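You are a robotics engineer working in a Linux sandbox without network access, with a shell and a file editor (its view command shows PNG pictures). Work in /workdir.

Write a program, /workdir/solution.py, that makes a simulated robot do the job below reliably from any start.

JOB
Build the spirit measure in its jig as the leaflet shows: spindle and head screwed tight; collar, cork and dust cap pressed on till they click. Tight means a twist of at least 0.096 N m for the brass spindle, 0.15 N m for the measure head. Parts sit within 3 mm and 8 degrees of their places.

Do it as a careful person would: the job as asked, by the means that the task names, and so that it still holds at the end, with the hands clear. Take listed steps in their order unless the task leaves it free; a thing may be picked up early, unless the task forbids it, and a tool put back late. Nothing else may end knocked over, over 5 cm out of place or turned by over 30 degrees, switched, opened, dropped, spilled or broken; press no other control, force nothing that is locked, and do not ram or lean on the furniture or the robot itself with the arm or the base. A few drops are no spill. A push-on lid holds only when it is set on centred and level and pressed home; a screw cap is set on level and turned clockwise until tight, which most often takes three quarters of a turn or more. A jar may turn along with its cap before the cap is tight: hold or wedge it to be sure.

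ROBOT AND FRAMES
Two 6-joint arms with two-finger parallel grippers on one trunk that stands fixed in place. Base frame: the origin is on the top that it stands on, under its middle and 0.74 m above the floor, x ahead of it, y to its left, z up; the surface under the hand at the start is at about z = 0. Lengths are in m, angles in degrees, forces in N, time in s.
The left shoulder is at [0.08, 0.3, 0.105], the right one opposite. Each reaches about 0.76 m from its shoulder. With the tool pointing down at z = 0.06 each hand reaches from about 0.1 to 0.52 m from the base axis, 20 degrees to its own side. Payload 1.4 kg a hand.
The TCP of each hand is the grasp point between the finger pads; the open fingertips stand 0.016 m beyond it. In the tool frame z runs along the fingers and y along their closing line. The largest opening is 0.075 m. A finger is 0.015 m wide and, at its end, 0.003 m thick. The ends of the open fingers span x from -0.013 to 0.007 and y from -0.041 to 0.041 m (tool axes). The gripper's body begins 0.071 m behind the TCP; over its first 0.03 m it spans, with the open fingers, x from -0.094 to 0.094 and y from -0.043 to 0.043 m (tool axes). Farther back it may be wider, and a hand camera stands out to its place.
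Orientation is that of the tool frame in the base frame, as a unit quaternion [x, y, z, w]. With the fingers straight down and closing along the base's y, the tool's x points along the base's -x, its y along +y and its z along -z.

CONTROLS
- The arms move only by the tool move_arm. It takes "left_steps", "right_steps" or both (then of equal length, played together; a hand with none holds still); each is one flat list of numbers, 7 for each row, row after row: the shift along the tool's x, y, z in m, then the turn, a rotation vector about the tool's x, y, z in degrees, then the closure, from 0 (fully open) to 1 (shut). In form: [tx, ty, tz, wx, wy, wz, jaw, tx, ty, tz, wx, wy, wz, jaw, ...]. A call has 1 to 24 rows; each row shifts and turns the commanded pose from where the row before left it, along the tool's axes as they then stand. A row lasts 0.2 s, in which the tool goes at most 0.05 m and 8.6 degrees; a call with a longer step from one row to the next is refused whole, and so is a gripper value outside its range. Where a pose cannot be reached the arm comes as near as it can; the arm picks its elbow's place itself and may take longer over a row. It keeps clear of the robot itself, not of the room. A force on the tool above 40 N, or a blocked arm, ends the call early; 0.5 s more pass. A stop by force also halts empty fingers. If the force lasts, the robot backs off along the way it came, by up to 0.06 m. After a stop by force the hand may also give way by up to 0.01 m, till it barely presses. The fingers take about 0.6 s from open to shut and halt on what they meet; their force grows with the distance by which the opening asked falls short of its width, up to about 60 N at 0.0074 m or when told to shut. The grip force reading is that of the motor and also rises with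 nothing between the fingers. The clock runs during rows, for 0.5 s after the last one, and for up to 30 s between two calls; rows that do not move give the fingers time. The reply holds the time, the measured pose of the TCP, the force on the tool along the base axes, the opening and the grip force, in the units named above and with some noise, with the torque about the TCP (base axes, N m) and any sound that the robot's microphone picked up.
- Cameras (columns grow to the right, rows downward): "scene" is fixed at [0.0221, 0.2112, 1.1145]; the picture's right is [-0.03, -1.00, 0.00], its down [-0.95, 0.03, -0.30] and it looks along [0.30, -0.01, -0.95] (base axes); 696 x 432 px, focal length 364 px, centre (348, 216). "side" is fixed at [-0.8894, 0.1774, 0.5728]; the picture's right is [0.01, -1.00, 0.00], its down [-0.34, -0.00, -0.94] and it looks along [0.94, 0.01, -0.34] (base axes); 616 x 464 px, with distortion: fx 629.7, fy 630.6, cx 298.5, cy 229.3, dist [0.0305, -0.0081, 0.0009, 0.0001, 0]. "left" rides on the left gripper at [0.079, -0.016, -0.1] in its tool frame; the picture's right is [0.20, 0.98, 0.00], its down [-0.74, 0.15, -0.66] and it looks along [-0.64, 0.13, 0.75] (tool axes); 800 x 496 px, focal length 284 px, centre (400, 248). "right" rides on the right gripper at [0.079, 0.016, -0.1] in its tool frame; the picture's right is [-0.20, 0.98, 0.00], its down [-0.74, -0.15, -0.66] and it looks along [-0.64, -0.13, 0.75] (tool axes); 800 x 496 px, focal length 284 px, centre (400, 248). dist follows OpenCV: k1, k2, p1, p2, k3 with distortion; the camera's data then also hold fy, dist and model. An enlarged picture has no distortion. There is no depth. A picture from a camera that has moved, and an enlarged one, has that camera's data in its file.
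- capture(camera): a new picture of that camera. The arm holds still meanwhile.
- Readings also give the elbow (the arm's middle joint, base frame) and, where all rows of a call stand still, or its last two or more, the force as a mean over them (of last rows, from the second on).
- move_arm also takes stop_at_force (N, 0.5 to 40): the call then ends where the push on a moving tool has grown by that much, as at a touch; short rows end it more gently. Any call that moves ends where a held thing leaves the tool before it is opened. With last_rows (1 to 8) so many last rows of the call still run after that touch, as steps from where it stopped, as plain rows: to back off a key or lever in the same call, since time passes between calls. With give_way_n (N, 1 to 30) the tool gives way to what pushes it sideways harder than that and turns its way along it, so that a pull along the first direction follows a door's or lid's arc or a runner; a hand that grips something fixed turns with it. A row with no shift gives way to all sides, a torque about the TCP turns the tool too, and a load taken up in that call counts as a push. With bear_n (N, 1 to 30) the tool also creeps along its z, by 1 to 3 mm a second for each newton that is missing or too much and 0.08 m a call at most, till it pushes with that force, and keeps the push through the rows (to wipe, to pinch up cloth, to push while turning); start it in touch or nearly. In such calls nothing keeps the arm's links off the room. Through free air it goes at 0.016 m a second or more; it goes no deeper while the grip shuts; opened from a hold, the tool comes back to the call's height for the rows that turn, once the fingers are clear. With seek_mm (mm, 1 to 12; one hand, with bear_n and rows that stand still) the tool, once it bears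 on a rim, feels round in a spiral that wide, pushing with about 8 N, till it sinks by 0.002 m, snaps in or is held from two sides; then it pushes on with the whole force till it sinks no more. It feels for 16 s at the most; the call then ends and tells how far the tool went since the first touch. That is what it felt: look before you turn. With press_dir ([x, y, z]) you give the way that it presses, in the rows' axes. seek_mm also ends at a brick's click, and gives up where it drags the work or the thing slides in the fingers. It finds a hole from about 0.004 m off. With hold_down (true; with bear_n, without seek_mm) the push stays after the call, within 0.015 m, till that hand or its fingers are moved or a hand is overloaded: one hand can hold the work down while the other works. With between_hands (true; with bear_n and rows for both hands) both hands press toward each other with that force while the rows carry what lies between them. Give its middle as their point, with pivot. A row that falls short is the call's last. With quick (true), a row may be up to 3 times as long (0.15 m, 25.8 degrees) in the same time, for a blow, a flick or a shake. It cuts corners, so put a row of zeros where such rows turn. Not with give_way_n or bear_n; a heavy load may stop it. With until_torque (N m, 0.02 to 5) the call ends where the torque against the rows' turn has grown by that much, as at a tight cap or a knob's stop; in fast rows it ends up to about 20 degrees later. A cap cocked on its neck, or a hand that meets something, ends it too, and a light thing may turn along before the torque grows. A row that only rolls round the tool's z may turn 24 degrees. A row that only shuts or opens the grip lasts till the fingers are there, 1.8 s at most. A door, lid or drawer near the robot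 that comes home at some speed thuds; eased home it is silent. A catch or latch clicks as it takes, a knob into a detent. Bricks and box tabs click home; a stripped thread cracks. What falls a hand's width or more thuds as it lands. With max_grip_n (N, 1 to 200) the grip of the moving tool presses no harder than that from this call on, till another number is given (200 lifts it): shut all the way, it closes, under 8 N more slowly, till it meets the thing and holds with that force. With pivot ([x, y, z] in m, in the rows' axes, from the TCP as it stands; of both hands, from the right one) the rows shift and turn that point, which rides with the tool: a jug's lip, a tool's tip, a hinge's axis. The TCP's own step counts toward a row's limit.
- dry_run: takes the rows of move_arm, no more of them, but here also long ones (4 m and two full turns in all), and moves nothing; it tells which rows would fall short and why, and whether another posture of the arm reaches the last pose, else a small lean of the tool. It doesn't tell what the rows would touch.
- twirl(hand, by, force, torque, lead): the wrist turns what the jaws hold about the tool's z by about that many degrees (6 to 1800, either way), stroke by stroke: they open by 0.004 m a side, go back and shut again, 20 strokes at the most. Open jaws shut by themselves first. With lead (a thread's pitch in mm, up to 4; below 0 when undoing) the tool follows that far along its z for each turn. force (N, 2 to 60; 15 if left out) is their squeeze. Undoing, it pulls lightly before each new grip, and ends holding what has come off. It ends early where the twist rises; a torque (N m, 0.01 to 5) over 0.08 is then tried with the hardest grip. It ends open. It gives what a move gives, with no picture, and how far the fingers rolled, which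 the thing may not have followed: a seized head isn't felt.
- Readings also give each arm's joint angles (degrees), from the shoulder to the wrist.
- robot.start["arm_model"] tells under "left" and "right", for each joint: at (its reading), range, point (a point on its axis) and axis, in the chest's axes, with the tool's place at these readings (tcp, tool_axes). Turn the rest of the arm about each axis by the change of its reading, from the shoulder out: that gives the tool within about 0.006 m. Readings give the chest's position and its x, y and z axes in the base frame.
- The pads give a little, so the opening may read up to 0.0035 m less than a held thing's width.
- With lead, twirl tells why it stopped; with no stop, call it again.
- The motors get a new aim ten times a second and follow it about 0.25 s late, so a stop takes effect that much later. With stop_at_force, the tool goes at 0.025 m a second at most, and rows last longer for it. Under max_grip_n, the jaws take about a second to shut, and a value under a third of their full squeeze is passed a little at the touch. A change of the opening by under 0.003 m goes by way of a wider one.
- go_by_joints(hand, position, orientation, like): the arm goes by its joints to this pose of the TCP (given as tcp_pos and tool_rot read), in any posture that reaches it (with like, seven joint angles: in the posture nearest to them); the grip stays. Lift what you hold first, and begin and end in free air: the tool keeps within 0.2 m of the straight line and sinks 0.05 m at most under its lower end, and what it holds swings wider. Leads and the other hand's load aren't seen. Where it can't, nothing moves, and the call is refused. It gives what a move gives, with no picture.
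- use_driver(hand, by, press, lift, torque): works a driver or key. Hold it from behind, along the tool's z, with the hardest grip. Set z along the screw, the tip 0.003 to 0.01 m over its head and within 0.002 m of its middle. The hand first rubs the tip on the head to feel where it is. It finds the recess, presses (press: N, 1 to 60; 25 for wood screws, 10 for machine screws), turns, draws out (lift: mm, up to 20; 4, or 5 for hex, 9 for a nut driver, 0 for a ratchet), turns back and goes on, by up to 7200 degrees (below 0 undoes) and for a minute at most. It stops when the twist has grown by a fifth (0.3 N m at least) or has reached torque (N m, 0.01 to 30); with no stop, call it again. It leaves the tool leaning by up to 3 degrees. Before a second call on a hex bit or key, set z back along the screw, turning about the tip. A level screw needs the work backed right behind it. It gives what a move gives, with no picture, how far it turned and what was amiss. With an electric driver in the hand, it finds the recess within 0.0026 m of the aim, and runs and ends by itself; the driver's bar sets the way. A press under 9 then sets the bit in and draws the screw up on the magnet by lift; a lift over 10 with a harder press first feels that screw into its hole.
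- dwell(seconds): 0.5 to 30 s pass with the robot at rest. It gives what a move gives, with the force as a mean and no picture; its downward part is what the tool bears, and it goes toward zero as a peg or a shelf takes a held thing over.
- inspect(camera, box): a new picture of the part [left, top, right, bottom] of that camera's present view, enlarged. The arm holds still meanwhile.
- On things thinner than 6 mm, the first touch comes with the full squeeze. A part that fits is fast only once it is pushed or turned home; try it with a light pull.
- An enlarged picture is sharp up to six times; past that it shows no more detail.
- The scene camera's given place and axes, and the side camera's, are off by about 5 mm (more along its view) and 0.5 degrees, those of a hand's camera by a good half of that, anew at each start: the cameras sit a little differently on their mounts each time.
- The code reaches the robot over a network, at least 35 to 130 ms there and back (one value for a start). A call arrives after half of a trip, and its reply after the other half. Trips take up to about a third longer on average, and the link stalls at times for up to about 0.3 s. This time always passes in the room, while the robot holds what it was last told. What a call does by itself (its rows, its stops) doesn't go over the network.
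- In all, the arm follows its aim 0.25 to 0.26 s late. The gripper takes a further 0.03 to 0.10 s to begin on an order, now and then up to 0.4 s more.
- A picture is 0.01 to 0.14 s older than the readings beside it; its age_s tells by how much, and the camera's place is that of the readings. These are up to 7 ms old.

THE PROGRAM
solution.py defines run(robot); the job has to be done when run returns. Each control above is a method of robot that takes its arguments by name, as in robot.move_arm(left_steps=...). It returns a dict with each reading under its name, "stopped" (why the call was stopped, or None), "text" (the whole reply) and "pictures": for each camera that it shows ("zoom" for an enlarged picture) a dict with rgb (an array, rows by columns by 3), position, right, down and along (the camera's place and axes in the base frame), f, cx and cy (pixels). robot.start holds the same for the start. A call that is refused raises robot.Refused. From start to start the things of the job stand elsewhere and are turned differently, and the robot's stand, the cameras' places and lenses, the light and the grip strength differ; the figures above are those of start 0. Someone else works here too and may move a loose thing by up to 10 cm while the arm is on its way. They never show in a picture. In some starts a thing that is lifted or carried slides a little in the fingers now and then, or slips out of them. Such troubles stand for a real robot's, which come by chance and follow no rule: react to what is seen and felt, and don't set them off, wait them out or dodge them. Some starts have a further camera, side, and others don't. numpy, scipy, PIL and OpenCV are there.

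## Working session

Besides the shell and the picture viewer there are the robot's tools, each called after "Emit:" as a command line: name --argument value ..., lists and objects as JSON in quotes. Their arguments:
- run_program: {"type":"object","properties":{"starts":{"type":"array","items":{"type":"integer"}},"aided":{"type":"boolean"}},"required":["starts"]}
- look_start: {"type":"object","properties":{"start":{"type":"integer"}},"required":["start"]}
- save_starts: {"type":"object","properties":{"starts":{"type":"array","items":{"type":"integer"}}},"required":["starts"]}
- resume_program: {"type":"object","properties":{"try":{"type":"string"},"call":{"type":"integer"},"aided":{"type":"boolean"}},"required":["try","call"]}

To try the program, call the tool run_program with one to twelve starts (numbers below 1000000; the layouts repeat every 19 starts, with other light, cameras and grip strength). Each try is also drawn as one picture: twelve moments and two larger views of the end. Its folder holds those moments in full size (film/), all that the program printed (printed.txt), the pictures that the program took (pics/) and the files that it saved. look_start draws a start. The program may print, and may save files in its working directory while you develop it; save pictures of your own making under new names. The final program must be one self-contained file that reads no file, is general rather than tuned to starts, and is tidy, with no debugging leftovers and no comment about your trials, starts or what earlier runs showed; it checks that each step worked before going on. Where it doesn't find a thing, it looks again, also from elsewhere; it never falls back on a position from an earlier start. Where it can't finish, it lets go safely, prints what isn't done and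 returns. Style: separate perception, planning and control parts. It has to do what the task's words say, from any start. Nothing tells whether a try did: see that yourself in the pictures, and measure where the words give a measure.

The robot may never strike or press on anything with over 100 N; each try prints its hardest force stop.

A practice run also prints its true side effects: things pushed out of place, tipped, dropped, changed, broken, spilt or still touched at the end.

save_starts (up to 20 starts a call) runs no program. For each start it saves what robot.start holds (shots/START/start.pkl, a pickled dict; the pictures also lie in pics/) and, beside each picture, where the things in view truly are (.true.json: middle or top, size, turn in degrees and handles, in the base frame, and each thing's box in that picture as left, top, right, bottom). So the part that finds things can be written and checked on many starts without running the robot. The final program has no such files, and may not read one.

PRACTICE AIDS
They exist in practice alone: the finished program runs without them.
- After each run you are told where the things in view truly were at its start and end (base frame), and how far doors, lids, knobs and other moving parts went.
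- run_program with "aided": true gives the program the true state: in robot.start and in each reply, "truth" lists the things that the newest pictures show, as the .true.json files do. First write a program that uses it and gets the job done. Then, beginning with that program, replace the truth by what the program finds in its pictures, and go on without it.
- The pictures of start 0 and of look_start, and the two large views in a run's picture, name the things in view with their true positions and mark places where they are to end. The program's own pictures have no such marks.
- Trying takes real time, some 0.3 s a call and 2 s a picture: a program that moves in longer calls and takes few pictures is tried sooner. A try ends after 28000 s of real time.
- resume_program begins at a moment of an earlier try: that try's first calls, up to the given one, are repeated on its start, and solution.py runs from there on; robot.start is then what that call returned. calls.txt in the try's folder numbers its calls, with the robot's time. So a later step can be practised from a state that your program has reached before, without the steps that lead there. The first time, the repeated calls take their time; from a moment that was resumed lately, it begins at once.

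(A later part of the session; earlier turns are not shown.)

Emit:
run_program --starts '[349,350,351,352,353,354,355,356,357,376]'

```text
start 349: the program ran to its end; ended at 1040 s after 694 calls; force stops 0; side effects: none; picture: runs/044_start349/film.png
truly, at the start (base frame, m): push bar middle [0.394, -0.005, 0.025], turned -74.0 degrees; return spring middle [0.251, -0.292, 0.009], turned 91.0 degrees; chrome housing middle [0.155, 0.009, 0.011], turned -24.0 degrees; red seal middle [0.255, 0.054, 0.015], turned -38.0 degrees; sight tube middle [0.464, -0.562, 0.017], turned -146.0 degrees; green seal middle [0.197, 0.099, 0.015], turned -38.0 degrees; brass spindle middle [0.256, -0.2, 0.027], turned -169.0 degrees; measure head middle [0.47, -0.287, 0.031], turned 164.0 degrees; copper collar middle [0.255, -0.377, 0.006], turned -26.0 degrees; tapered cork middle [0.471, -0.039, 0.014], turned 0.0 degrees; dust cap middle [0.63, -0.406, 0.007], turned -85.0 degrees; seal rest middle [0.226, 0.077, 0.006], turned -38.0 degrees; leaflet middle [0.553, 0.125, 0.133], turned -51.0 degrees
truly, at the end (base frame, m): push bar middle [0.4, -0.167, 0.045], turned -45.0 degrees; return spring middle [0.401, -0.167, 0.043], turned 128.0 degrees; chrome housing middle [0.4, -0.167, 0.062], turned -73.0 degrees; red seal middle [0.4, -0.166, 0.062], turned -76.0 degrees; sight tube middle [0.401, -0.167, 0.081], turned -90.0 degrees; green seal middle [0.4, -0.166, 0.101], turned -86.0 degrees; brass spindle middle [0.4, -0.167, 0.087], turned -84.0 degrees; measure head middle [0.4, -0.167, 0.136], turned -101.0 degrees; copper collar middle [0.4, -0.167, 0.124], turned 36.0 degrees; tapered cork middle [0.4, -0.167, 0.144], turned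 -20.0 degrees; dust cap middle [0.4, -0.167, 0.165], turned -54.0 degrees; seal rest middle [0.227, 0.077, 0.006], turned -38.0 degrees
The spirit measure is built.

start 350: the program ran to its end; ended at 1026 s after 631 calls; force stops 0; side effects: none; picture: runs/044_start350/film.png
truly, at the start (base frame, m): push bar middle [0.411, 0.01, 0.025], turned 139.0 degrees; return spring middle [0.434, -0.114, 0.009], turned 131.0 degrees; chrome housing middle [0.251, 0.225, 0.011], turned 67.0 degrees; red seal middle [0.399, 0.128, 0.015], turned -92.0 degrees; sight tube middle [0.187, -0.12, 0.017], turned 14.0 degrees; green seal middle [0.401, 0.202, 0.015], turned -92.0 degrees; brass spindle middle [0.19, 0.205, 0.027], turned 38.0 degrees; measure head middle [0.234, -0.456, 0.031], turned 140.0 degrees; copper collar middle [0.423, -0.327, 0.006], turned -104.0 degrees; tapered cork middle [0.293, -0.374, 0.014], turned -109.0 degrees; dust cap middle [0.319, -0.293, 0.007], turned 119.0 degrees; seal rest middle [0.4, 0.165, 0.006], turned -92.0 degrees; leaflet middle [0.604, -0.114, 0.133], turned -88.0 degrees
truly, at the end (base frame, m): push bar middle [0.315, -0.15, 0.045], turned 90.0 degrees; return spring middle [0.315, -0.15, 0.043], turned 150.0 degrees; chrome housing middle [0.316, -0.15, 0.062], turned 14.0 degrees; red seal middle [0.316, -0.149, 0.062], turned -163.0 degrees; sight tube middle [0.315, -0.15, 0.081], turned -31.0 degrees; green seal middle [0.316, -0.149, 0.101], turned 177.0 degrees; brass spindle middle [0.315, -0.15, 0.087], turned 69.0 degrees; measure head middle [0.315, -0.15, 0.136], turned -72.0 degrees; copper collar middle [0.315, -0.15, 0.124], turned -72.0 degrees; tapered cork middle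 [0.315, -0.15, 0.144], turned -61.0 degrees; dust cap middle [0.315, -0.15, 0.165], turned 148.0 degrees
The spirit measure is built.

start 351: the program ran to its end; ended at 961 s after 596 calls; force stops 0; side effects: none; picture: runs/044_start351/film.png
truly, at the start (base frame, m): push bar middle [0.292, 0.036, 0.025], turned 155.0 degrees; return spring middle [0.1, -0.091, 0.009], turned 29.0 degrees; chrome housing middle [0.234, -0.181, 0.011], turned 32.0 degrees; red seal middle [0.189, 0.126, 0.015], turned -48.0 degrees; sight tube middle [0.479, -0.231, 0.017], turned 166.0 degrees; green seal middle [0.14, 0.181, 0.015], turned -48.0 degrees; brass spindle middle [0.363, 0.075, 0.027], turned -115.0 degrees; measure head middle [0.399, -0.2, 0.031], turned -101.0 degrees; copper collar middle [0.422, -0.046, 0.006], turned -148.0 degrees; tapered cork middle [0.244, -0.27, 0.014], turned 56.0 degrees; dust cap middle [0.33, -0.364, 0.007], turned 57.0 degrees; seal rest middle [0.165, 0.154, 0.006], turned -48.0 degrees; leaflet middle [0.5, 0.176, 0.133], turned -44.0 degrees
truly, at the end (base frame, m): push bar middle [0.294, -0.06, 0.045], turned 135.0 degrees; return spring middle [0.294, -0.06, 0.043], turned 13.0 degrees; chrome housing middle [0.294, -0.06, 0.062], turned 43.0 degrees; red seal middle [0.294, -0.061, 0.062], turned -76.0 degrees; sight tube middle [0.293, -0.06, 0.081], turned -158.0 degrees; green seal middle [0.294, -0.06, 0.101], turned -130.0 degrees; brass spindle middle [0.294, -0.06, 0.087], turned -31.0 degrees; measure head middle [0.294, -0.06, 0.136], turned 5.0 degrees; copper collar middle [0.294, -0.06, 0.124], turned -151.0 degrees; tapered cork middle [0.294, -0.06, 0.144], turned 121.0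 degrees; dust cap middle [0.294, -0.06, 0.165], turned 117.0 degrees; seal rest middle [0.164, 0.154, 0.006], turned -48.0 degrees
chrome housing: the chrome housing is no longer there; trying again
chrome housing: the chrome housing is not where it was seen; trying again
The spirit measure is built.

start 352: the program ran to its end; ended at 1141 s after 674 calls; force stops 0; side effects: none; picture: runs/044_start352/film.png
truly, at the start (base frame, m): push bar middle [0.218, -0.357, 0.025], turned -73.0 degrees; return spring middle [0.404, 0.162, 0.009], turned -85.0 degrees; chrome housing middle [0.21, 0.226, 0.011], turned -29.0 degrees; red seal middle [0.346, 0.093, 0.015], turned -88.0 degrees; sight tube middle [0.464, -0.295, 0.017], turned 138.0 degrees; green seal middle [0.343, 0.167, 0.015], turned -88.0 degrees; brass spindle middle [0.401, -0.033, 0.027], turned -157.0 degrees; measure head middle [0.147, -0.149, 0.031], turned 172.0 degrees; copper collar middle [0.352, -0.261, 0.006], turned 18.0 degrees; tapered cork middle [0.386, -0.406, 0.014], turned 23.0 degrees; dust cap middle [0.242, -0.234, 0.007], turned 70.0 degrees; seal rest middle [0.345, 0.13, 0.006], turned -88.0 degrees; leaflet middle [0.625, -0.06, 0.133], turned -89.0 degrees
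truly, at the end (base frame, m): push bar middle [0.315, -0.15, 0.045], turned -90.0 degrees; return spring middle [0.314, -0.149, 0.043], turned 171.0 degrees; chrome housing middle [0.315, -0.149, 0.062], turned -126.0 degrees; red seal middle [0.315, -0.15, 0.062], turned -103.0 degrees; sight tube middle [0.314, -0.149, 0.081], turned 168.0 degrees; green seal middle [0.315, -0.15, 0.101], turned -171.0 degrees; brass spindle middle [0.315, -0.15, 0.087], turned -76.0 degrees; measure head middle [0.315, -0.15, 0.136], turned -97.0 degrees; copper collar middle [0.315, -0.15, 0.124], turned 11.0 degrees; tapered cork middle [0.315, -0.15, 0.144], turned 72.0 degrees; dust cap middle [0.315, -0.15, 0.165], turned 109.0 degrees; seal rest middle [0.345, 0.13, 0.006], turned -88.0 degrees
chrome housing: the chrome housing is not as it was seen; trying again
The spirit measure is built.

start 353: the program ran to its end; ended at 946 s after 607 calls; force stops 0; side effects: none; picture: runs/044_start353/film.png
truly, at the start (base frame, m): push bar middle [0.567, 0.282, 0.025], turned 108.0 degrees; return spring middle [0.51, 0.235, 0.009], turned 51.0 degrees; chrome housing middle [0.585, 0.535, 0.011], turned 68.0 degrees; red seal middle [0.477, 0.345, 0.015], turned -113.0 degrees; sight tube middle [0.344, 0.028, 0.017], turned -88.0 degrees; green seal middle [0.507, 0.413, 0.015], turned -113.0 degrees; brass spindle middle [0.306, 0.079, 0.027], turned 33.0 degrees; measure head middle [0.259, 0.272, 0.031], turned -36.0 degrees; copper collar middle [0.122, 0.085, 0.006], turned 95.0 degrees; tapered cork middle [0.495, 0.107, 0.014], turned 127.0 degrees; dust cap middle [0.553, 0.129, 0.007], turned -119.0 degrees; seal rest middle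 [0.492, 0.379, 0.006], turned -113.0 degrees; leaflet middle [0.613, -0.026, 0.133], turned -139.0 degrees
truly, at the end (base frame, m): push bar middle [0.399, 0.166, 0.045], turned 45.0 degrees; return spring middle [0.399, 0.165, 0.043], turned 37.0 degrees; chrome housing middle [0.399, 0.166, 0.062], turned 22.0 degrees; red seal middle [0.399, 0.166, 0.062], turned -140.0 degrees; sight tube middle [0.399, 0.167, 0.081], turned -66.0 degrees; green seal middle [0.399, 0.166, 0.101], turned -149.0 degrees; brass spindle middle [0.399, 0.166, 0.087], turned 145.0 degrees; measure head middle [0.399, 0.166, 0.136], turned 10.0 degrees; copper collar middle [0.399, 0.166, 0.124], turned 135.0 degrees; tapered cork middle [0.399, 0.166, 0.144], turned 114.0 degrees; dust cap middle [0.399, 0.166, 0.165], turned -136.0 degrees; seal rest middle [0.492, 0.38, 0.006], turned -113.0 degrees
brass spindle: the left hand lost its part; trying again
The spirit measure is built.

start 354: the program ran to its end; ended at 1005 s after 606 calls; force stops 0; side effects: none; picture: runs/044_start354/film.png
truly, at the start (base frame, m): push bar middle [0.413, 0.034, 0.025], turned -174.0 degrees; return spring middle [0.297, -0.119, 0.009], turned -165.0 degrees; chrome housing middle [0.201, -0.086, 0.011], turned 127.0 degrees; red seal middle [0.179, 0.047, 0.015], turned -13.0 degrees; sight tube middle [0.545, -0.256, 0.017], turned -28.0 degrees; green seal middle [0.107, 0.063, 0.015], turned -13.0 degrees; brass spindle middle [0.483, -0.235, 0.027], turned -146.0 degrees; measure head middle [0.336, -0.288, 0.031], turned -135.0 degrees; copper collar middle [0.401, -0.375, 0.006], turned 162.0 degrees; tapered cork middle [0.25, -0.157, 0.014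], turned -32.0 degrees; dust cap middle [0.268, -0.203, 0.007], turned -81.0 degrees; leaflet middle [0.621, 0.088, 0.133], turned -52.0 degrees; seal rest middle [0.143, 0.055, 0.006], turned -13.0 degrees
truly, at the end (base frame, m): push bar middle [0.4, -0.166, 0.045], turned 135.0 degrees; return spring middle [0.401, -0.166, 0.043], turned 178.0 degrees; chrome housing middle [0.4, -0.167, 0.062], turned 98.0 degrees; red seal middle [0.401, -0.167, 0.062], turned -61.0 degrees; sight tube middle [0.4, -0.166, 0.081], turned -11.0 degrees; green seal middle [0.4, -0.167, 0.101], turned -89.0 degrees; brass spindle middle [0.4, -0.166, 0.087], turned -59.0 degrees; measure head middle [0.4, -0.166, 0.136], turned -56.0 degrees; copper collar middle [0.4, -0.166, 0.124], turned -163.0 degrees; tapered cork middle [0.4, -0.166, 0.144], turned -62.0 degrees; dust cap middle [0.4, -0.166, 0.165], turned -83.0 degrees
chrome housing: the right hand lost its part; trying again
The spirit measure is built.

start 355: the program ran to its end; ended at 1155 s after 761 calls; force stops 0; side effects: none; picture: runs/044_start355/film.png
truly, at the start (base frame, m): push bar middle [0.244, -0.285, 0.025], turned -122.0 degrees; return spring middle [0.155, -0.127, 0.009], turned 85.0 degrees; chrome housing middle [0.406, 0.29, 0.011], turned 128.0 degrees; red seal middle [0.404, 0.034, 0.015], turned -87.0 degrees; sight tube middle [0.134, -0.029, 0.017], turned -5.0 degrees; green seal middle [0.401, 0.108, 0.015], turned -87.0 degrees; brass spindle middle [0.414, -0.19, 0.027], turned 172.0 degrees; measure head middle [0.262, -0.404, 0.031], turned 43.0 degrees; copper collar middle [0.393, -0.374, 0.006], turned -120.0 degrees; tapered cork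 middle [0.424, -0.284, 0.014], turned -25.0 degrees; dust cap middle [0.159, -0.21, 0.007], turned -159.0 degrees; seal rest middle [0.403, 0.071, 0.006], turned -87.0 degrees; leaflet middle [0.603, -0.136, 0.133], turned -101.0 degrees
truly, at the end (base frame, m): push bar middle [0.315, -0.15, 0.045], turned -90.0 degrees; return spring middle [0.316, -0.15, 0.043], turned 68.0 degrees; chrome housing middle [0.316, -0.15, 0.062], turned 39.0 degrees; red seal middle [0.316, -0.15, 0.062], turned -116.0 degrees; sight tube middle [0.315, -0.151, 0.081], turned -45.0 degrees; green seal middle [0.316, -0.15, 0.101], turned -105.0 degrees; brass spindle middle [0.315, -0.15, 0.087], turned -85.0 degrees; measure head middle [0.315, -0.15, 0.136], turned 177.0 degrees; copper collar middle [0.315, -0.15, 0.124], turned -76.0 degrees; tapered cork middle [0.315, -0.15, 0.144], turned 4.0 degrees; dust cap middle [0.315, -0.15, 0.165], turned -140.0 degrees
chrome housing: the left hand lost its part; trying again
red seal: the red seal does not go in; trying again
The spirit measure is built.

start 356: the program ran to its end; ended at 979 s after 622 calls; force stops 0; side effects: none; picture: runs/044_start356/film.png
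truly, at the start (base frame, m): push bar middle [0.381, 0.331, 0.025], turned -78.0 degrees; return spring middle [0.551, 0.405, 0.009], turned -54.0 degrees; chrome housing middle [0.503, 0.219, 0.011], turned -19.0 degrees; red seal middle [0.6, 0.28, 0.015], turned -133.0 degrees; sight tube middle [0.329, 0.08, 0.017], turned 50.0 degrees; green seal middle [0.651, 0.335, 0.015], turned -133.0 degrees; brass spindle middle [0.731, 0.406, 0.027], turned -70.0 degrees; measure head middle [0.297, 0.279, 0.031], turned -12.0 degrees; copper collar middle [0.12, 0.182, 0.006], turned 156.0 degrees; tapered cork middle [0.277, -0.02, 0.014], turned 49.0 degrees; dust cap middle [0.19, 0.044, 0.007], turned -66.0 degrees; seal rest middle [0.626, 0.308, 0.006], turned -133.0 degrees; leaflet middle [0.635, 0.069, 0.133], turned -129.0 degrees
truly, at the end (base frame, m): push bar middle [0.4, 0.166, 0.045], turned -135.0 degrees; return spring middle [0.399, 0.167, 0.043], turned -92.0 degrees; chrome housing middle [0.399, 0.166, 0.062], turned -46.0 degrees; red seal middle [0.398, 0.166, 0.062], turned -158.0 degrees; sight tube middle [0.398, 0.166, 0.081], turned 52.0 degrees; green seal middle [0.399, 0.166, 0.101], turned 173.0 degrees; brass spindle middle [0.4, 0.166, 0.087], turned -56.0 degrees; measure head middle [0.4, 0.166, 0.136], turned 30.0 degrees; copper collar middle [0.4, 0.166, 0.124], turned 169.0 degrees; tapered cork middle [0.4, 0.166, 0.144], turned 84.0 degrees; dust cap middle [0.4, 0.166, 0.165], turned -24.0 degrees
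The spirit measure is built.

start 357: the program ran to its end; ended at 1223 s after 696 calls; force stops 0; side effects: none; picture: runs/044_start357/film.png
truly, at the start (base frame, m): push bar middle [0.443, -0.086, 0.025], turned 146.0 degrees; return spring middle [0.357, -0.087, 0.009], turned -10.0 degrees; chrome housing middle [0.03, 0.145, 0.011], turned 26.0 degrees; red seal middle [0.213, -0.031, 0.015], turned 3.0 degrees; sight tube middle [0.428, 0.115, 0.017], turned 63.0 degrees; green seal middle [0.139, -0.036, 0.015], turned 3.0 degrees; brass spindle middle [0.361, -0.138, 0.027], turned -177.0 degrees; measure head middle [0.78, -0.159, 0.031], turned -75.0 degrees; copper collar middle [0.67, -0.024, 0.006], turned 163.0 degrees; tapered cork middle [0.342, 0.095, 0.014], turned 19.0 degrees; dust cap middle [0.654, 0.107, 0.007], turned -53.0 degrees; leaflet middle [0.542, 0.308, 0.133], turned -12.0 degrees; seal rest middle [0.176, -0.033, 0.006], turned 3.0 degrees
truly, at the end (base frame, m): push bar middle [0.45, 0.015, 0.045], turned -180.0 degrees; return spring middle [0.449, 0.015, 0.043], turned 21.0 degrees; chrome housing middle [0.45, 0.015, 0.062], turned -59.0 degrees; red seal middle [0.45, 0.014, 0.062], turned 42.0 degrees; sight tube middle [0.45, 0.014, 0.081], turned 54.0 degrees; green seal middle [0.45, 0.015, 0.101], turned 40.0 degrees; brass spindle middle [0.45, 0.015, 0.087], turned -98.0 degrees; measure head middle [0.45, 0.015, 0.136], turned -2.0 degrees; copper collar middle [0.45, 0.015, 0.124], turned 179.0 degrees; tapered cork middle [0.45, 0.015, 0.144], turned 14.0 degrees; dust cap middle [0.45, 0.015, 0.165], turned -71.0 degrees; seal rest middle [0.177, -0.033, 0.006], turned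 4.0 degrees; leaflet middle [0.542, 0.308, 0.133], turned -12.0 degrees
The spirit measure is built.

start 376: the program ran to its end; ended at 1266 s after 799 calls; force stops 0; side effects: none; picture: runs/044_start376/film.png
truly, at the start (base frame, m): push bar middle [0.443, -0.086, 0.025], turned 146.0 degrees; return spring middle [0.357, -0.087, 0.009], turned -10.0 degrees; chrome housing middle [0.03, 0.145, 0.011], turned 26.0 degrees; red seal middle [0.213, -0.031, 0.015], turned 3.0 degrees; sight tube middle [0.428, 0.115, 0.017], turned 63.0 degrees; green seal middle [0.139, -0.036, 0.015], turned 3.0 degrees; brass spindle middle [0.361, -0.138, 0.027], turned -177.0 degrees; measure head middle [0.78, -0.159, 0.031], turned -75.0 degrees; copper collar middle [0.67, -0.024, 0.006], turned 163.0 degrees; tapered cork middle [0.342, 0.095, 0.014], turned 19.0 degrees; dust cap middle [0.654, 0.107, 0.007], turned -53.0 degrees; leaflet middle [0.542, 0.308, 0.133], turned -12.0 degrees; seal rest middle [0.176, -0.033, 0.006], turned 3.0 degrees
truly, at the end (base frame, m): push bar middle [0.45, 0.015, 0.045], turned 180.0 degrees; return spring middle [0.449, 0.015, 0.043], turned 7.0 degrees; chrome housing middle [0.449, 0.015, 0.062], turned -60.0 degrees; red seal middle [0.449, 0.015, 0.062], turned 32.0 degrees; sight tube middle [0.449, 0.015, 0.081], turned 54.0 degrees; green seal middle [0.449, 0.015, 0.101], turned 39.0 degrees; brass spindle middle [0.45, 0.015, 0.087], turned -113.0 degrees; measure head middle [0.45, 0.015, 0.136], turned 12.0 degrees; copper collar middle [0.45, 0.015, 0.124], turned 161.0 degrees; tapered cork middle [0.45, 0.015, 0.144], turned 19.0 degrees; dust cap middle [0.45, 0.015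, 0.165], turned -70.0 degrees; seal rest middle [0.177, -0.033, 0.006], turned 3.0 degrees; leaflet middle [0.542, 0.308, 0.133], turned -12.0 degrees
The spirit measure is built.
```

```bash
cd /workdir && cmp solution.py tmp/final_043.py && echo same; for s in 351 352 353 354 355 357 376; do echo "== $s"; cat runs/044_start$s/printed.txt; grep -i -n "thud\|crack\|left the\|slip\|slid" runs/044_start$s/calls.txt | cut -c1-220 | head -8; done; ls runs/044_start353; sed -n 1,5p runs/044_start353/calls.txt | cut -c1-300
```

```text
same
== 351
chrome housing: the chrome housing is no longer there; trying again
chrome housing: the chrome housing is not where it was seen; trying again
The spirit measure is built.
== 352
chrome housing: the chrome housing is not as it was seen; trying again
The spirit measure is built.
== 353
brass spindle: the left hand lost its part; trying again
The spirit measure is built.
== 354
chrome housing: the right hand lost its part; trying again
The spirit measure is built.
== 355
chrome housing: the left hand lost its part; trying again
red seal: the red seal does not go in; trying again
The spirit measure is built.
== 357
The spirit measure is built.
== 376
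The spirit measure is built.
calls.txt
film
film.png
pics
printed.txt
solution.py
1 0.1 s capture
2 4.5 s move_arm
3 5.3 s go_by_joints
4 11.0 s move_arm
5 11.8 s move_arm
```

View /workdir/runs/044_start355/film.png

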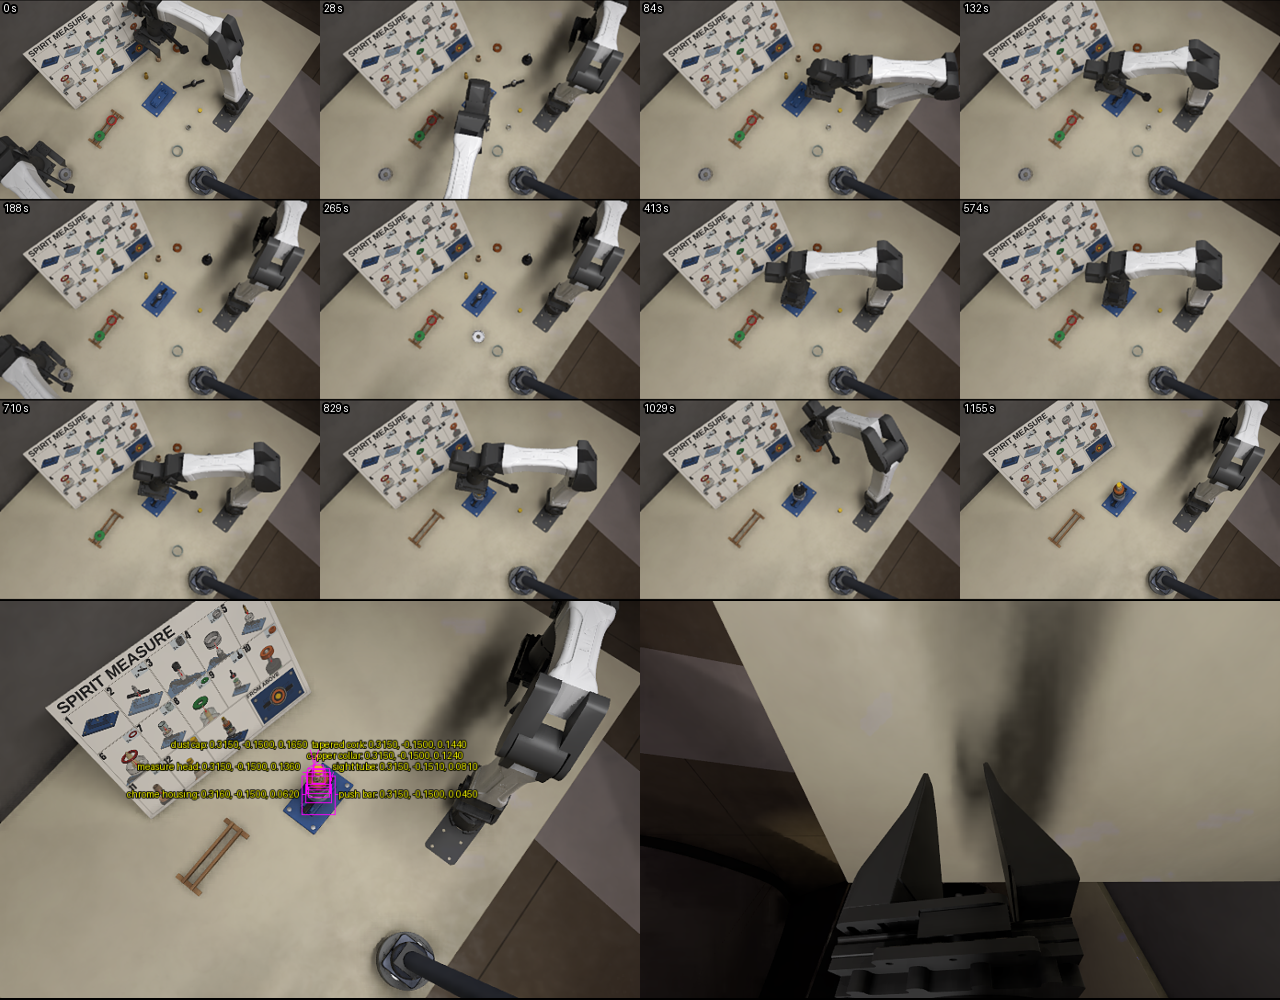

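View /workdir/runs/044_start357/film.png

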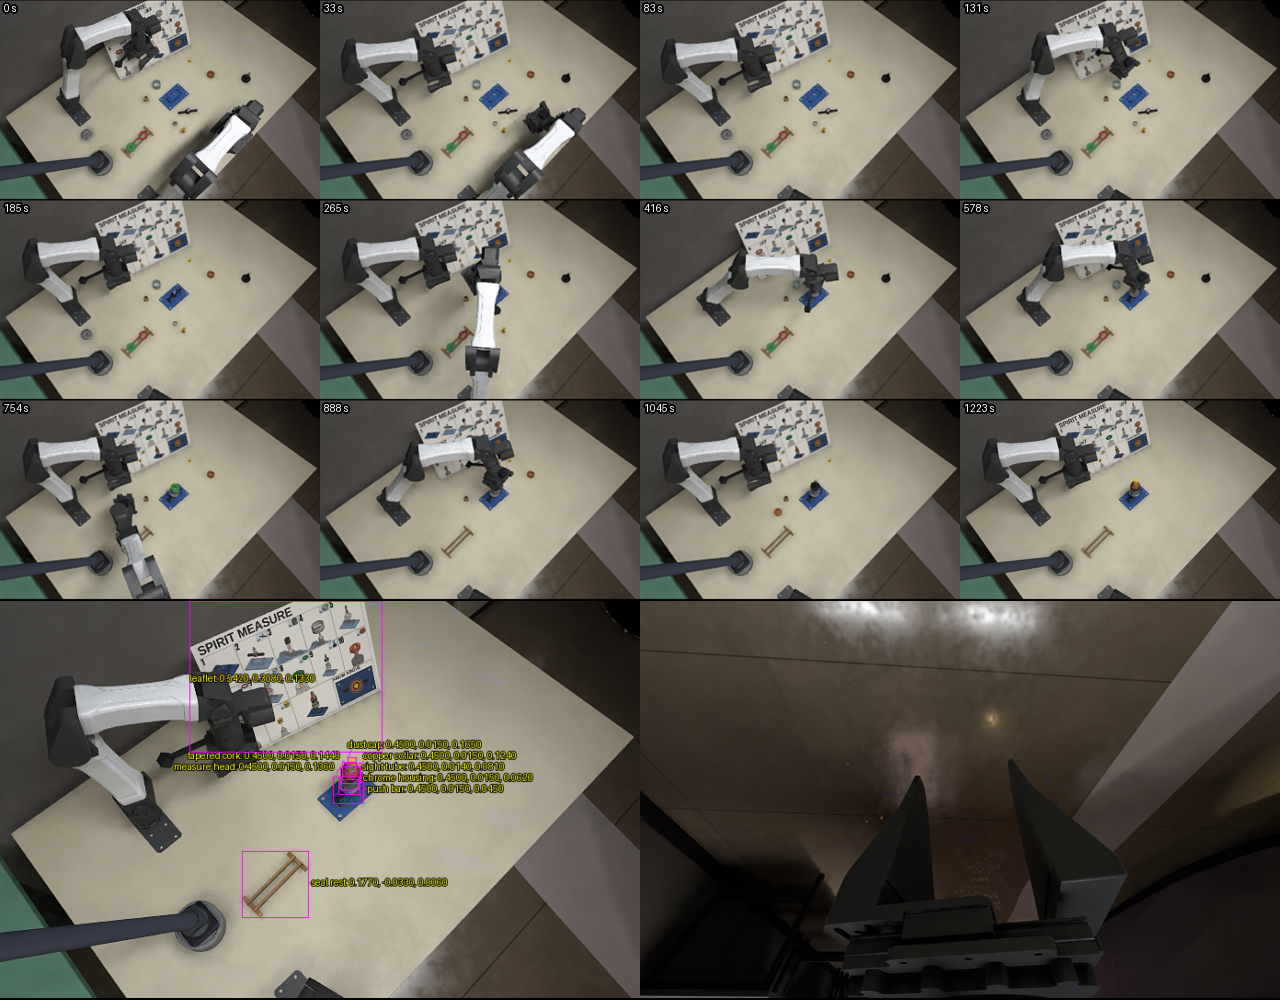

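View /workdir/runs/044_start353/film.png

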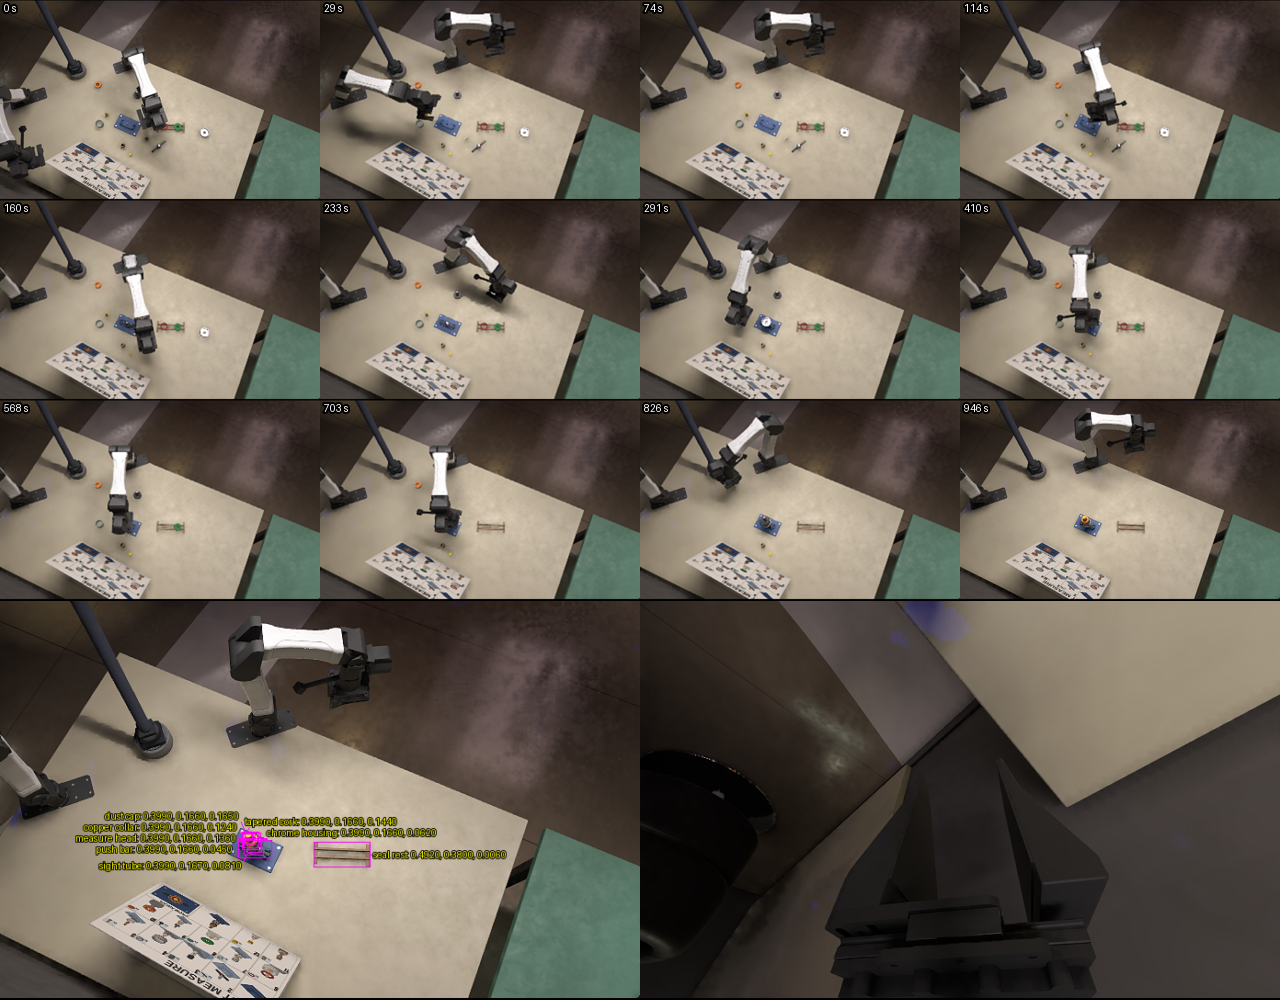

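View /workdir/runs/044_start354/film.png

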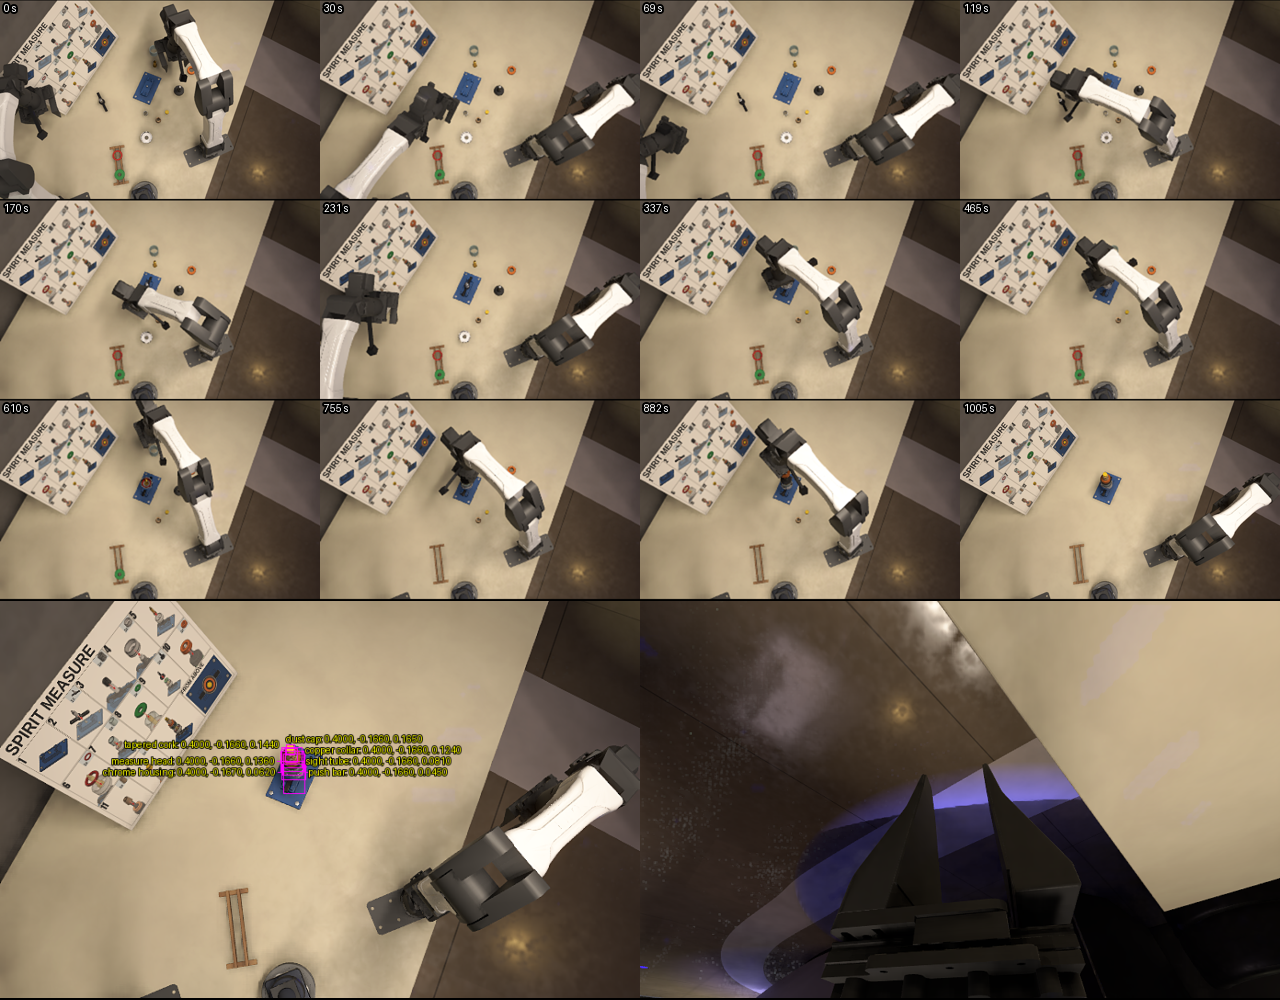

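```bash
cd /workdir && cmp solution.py runs/044_start376/solution.py && echo "same as tried"; grep -c "The spirit measure is built" runs/043_start*/printed.txt runs/044_start*/printed.txt | awk -F: '{s+=$2} END {print s" built of "NR}'; grep "trying again" runs/043_start*/printed.txt runs/044_start*/printed.txt
```

```text
same as tried
20 built of 20
runs/043_start339/printed.txt:measure head: the measure head is not as it was seen; trying again
runs/043_start339/printed.txt:measure head: the measure head is not where it was seen; trying again
runs/043_start345/printed.txt:sight tube: the sight tube is not as it was seen; trying again
runs/043_start345/printed.txt:sight tube: the sight tube is not where it was seen; trying again
runs/043_start348/printed.txt:copper collar: the copper collar is no longer there; trying again
runs/043_start348/printed.txt:copper collar: the copper collar is not where it was seen; trying again
runs/044_start351/printed.txt:chrome housing: the chrome housing is no longer there; trying again
runs/044_start351/printed.txt:chrome housing: the chrome housing is not where it was seen; trying again
runs/044_start352/printed.txt:chrome housing: the chrome housing is not as it was seen; trying again
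runs/044_start353/printed.txt:brass spindle: the left hand lost its part; trying again
runs/044_start354/printed.txt:chrome housing: the right hand lost its part; trying again
runs/044_start355/printed.txt:chrome housing: the left hand lost its part; trying again
runs/044_start355/printed.txt:red seal: the red seal does not go in; trying again
```

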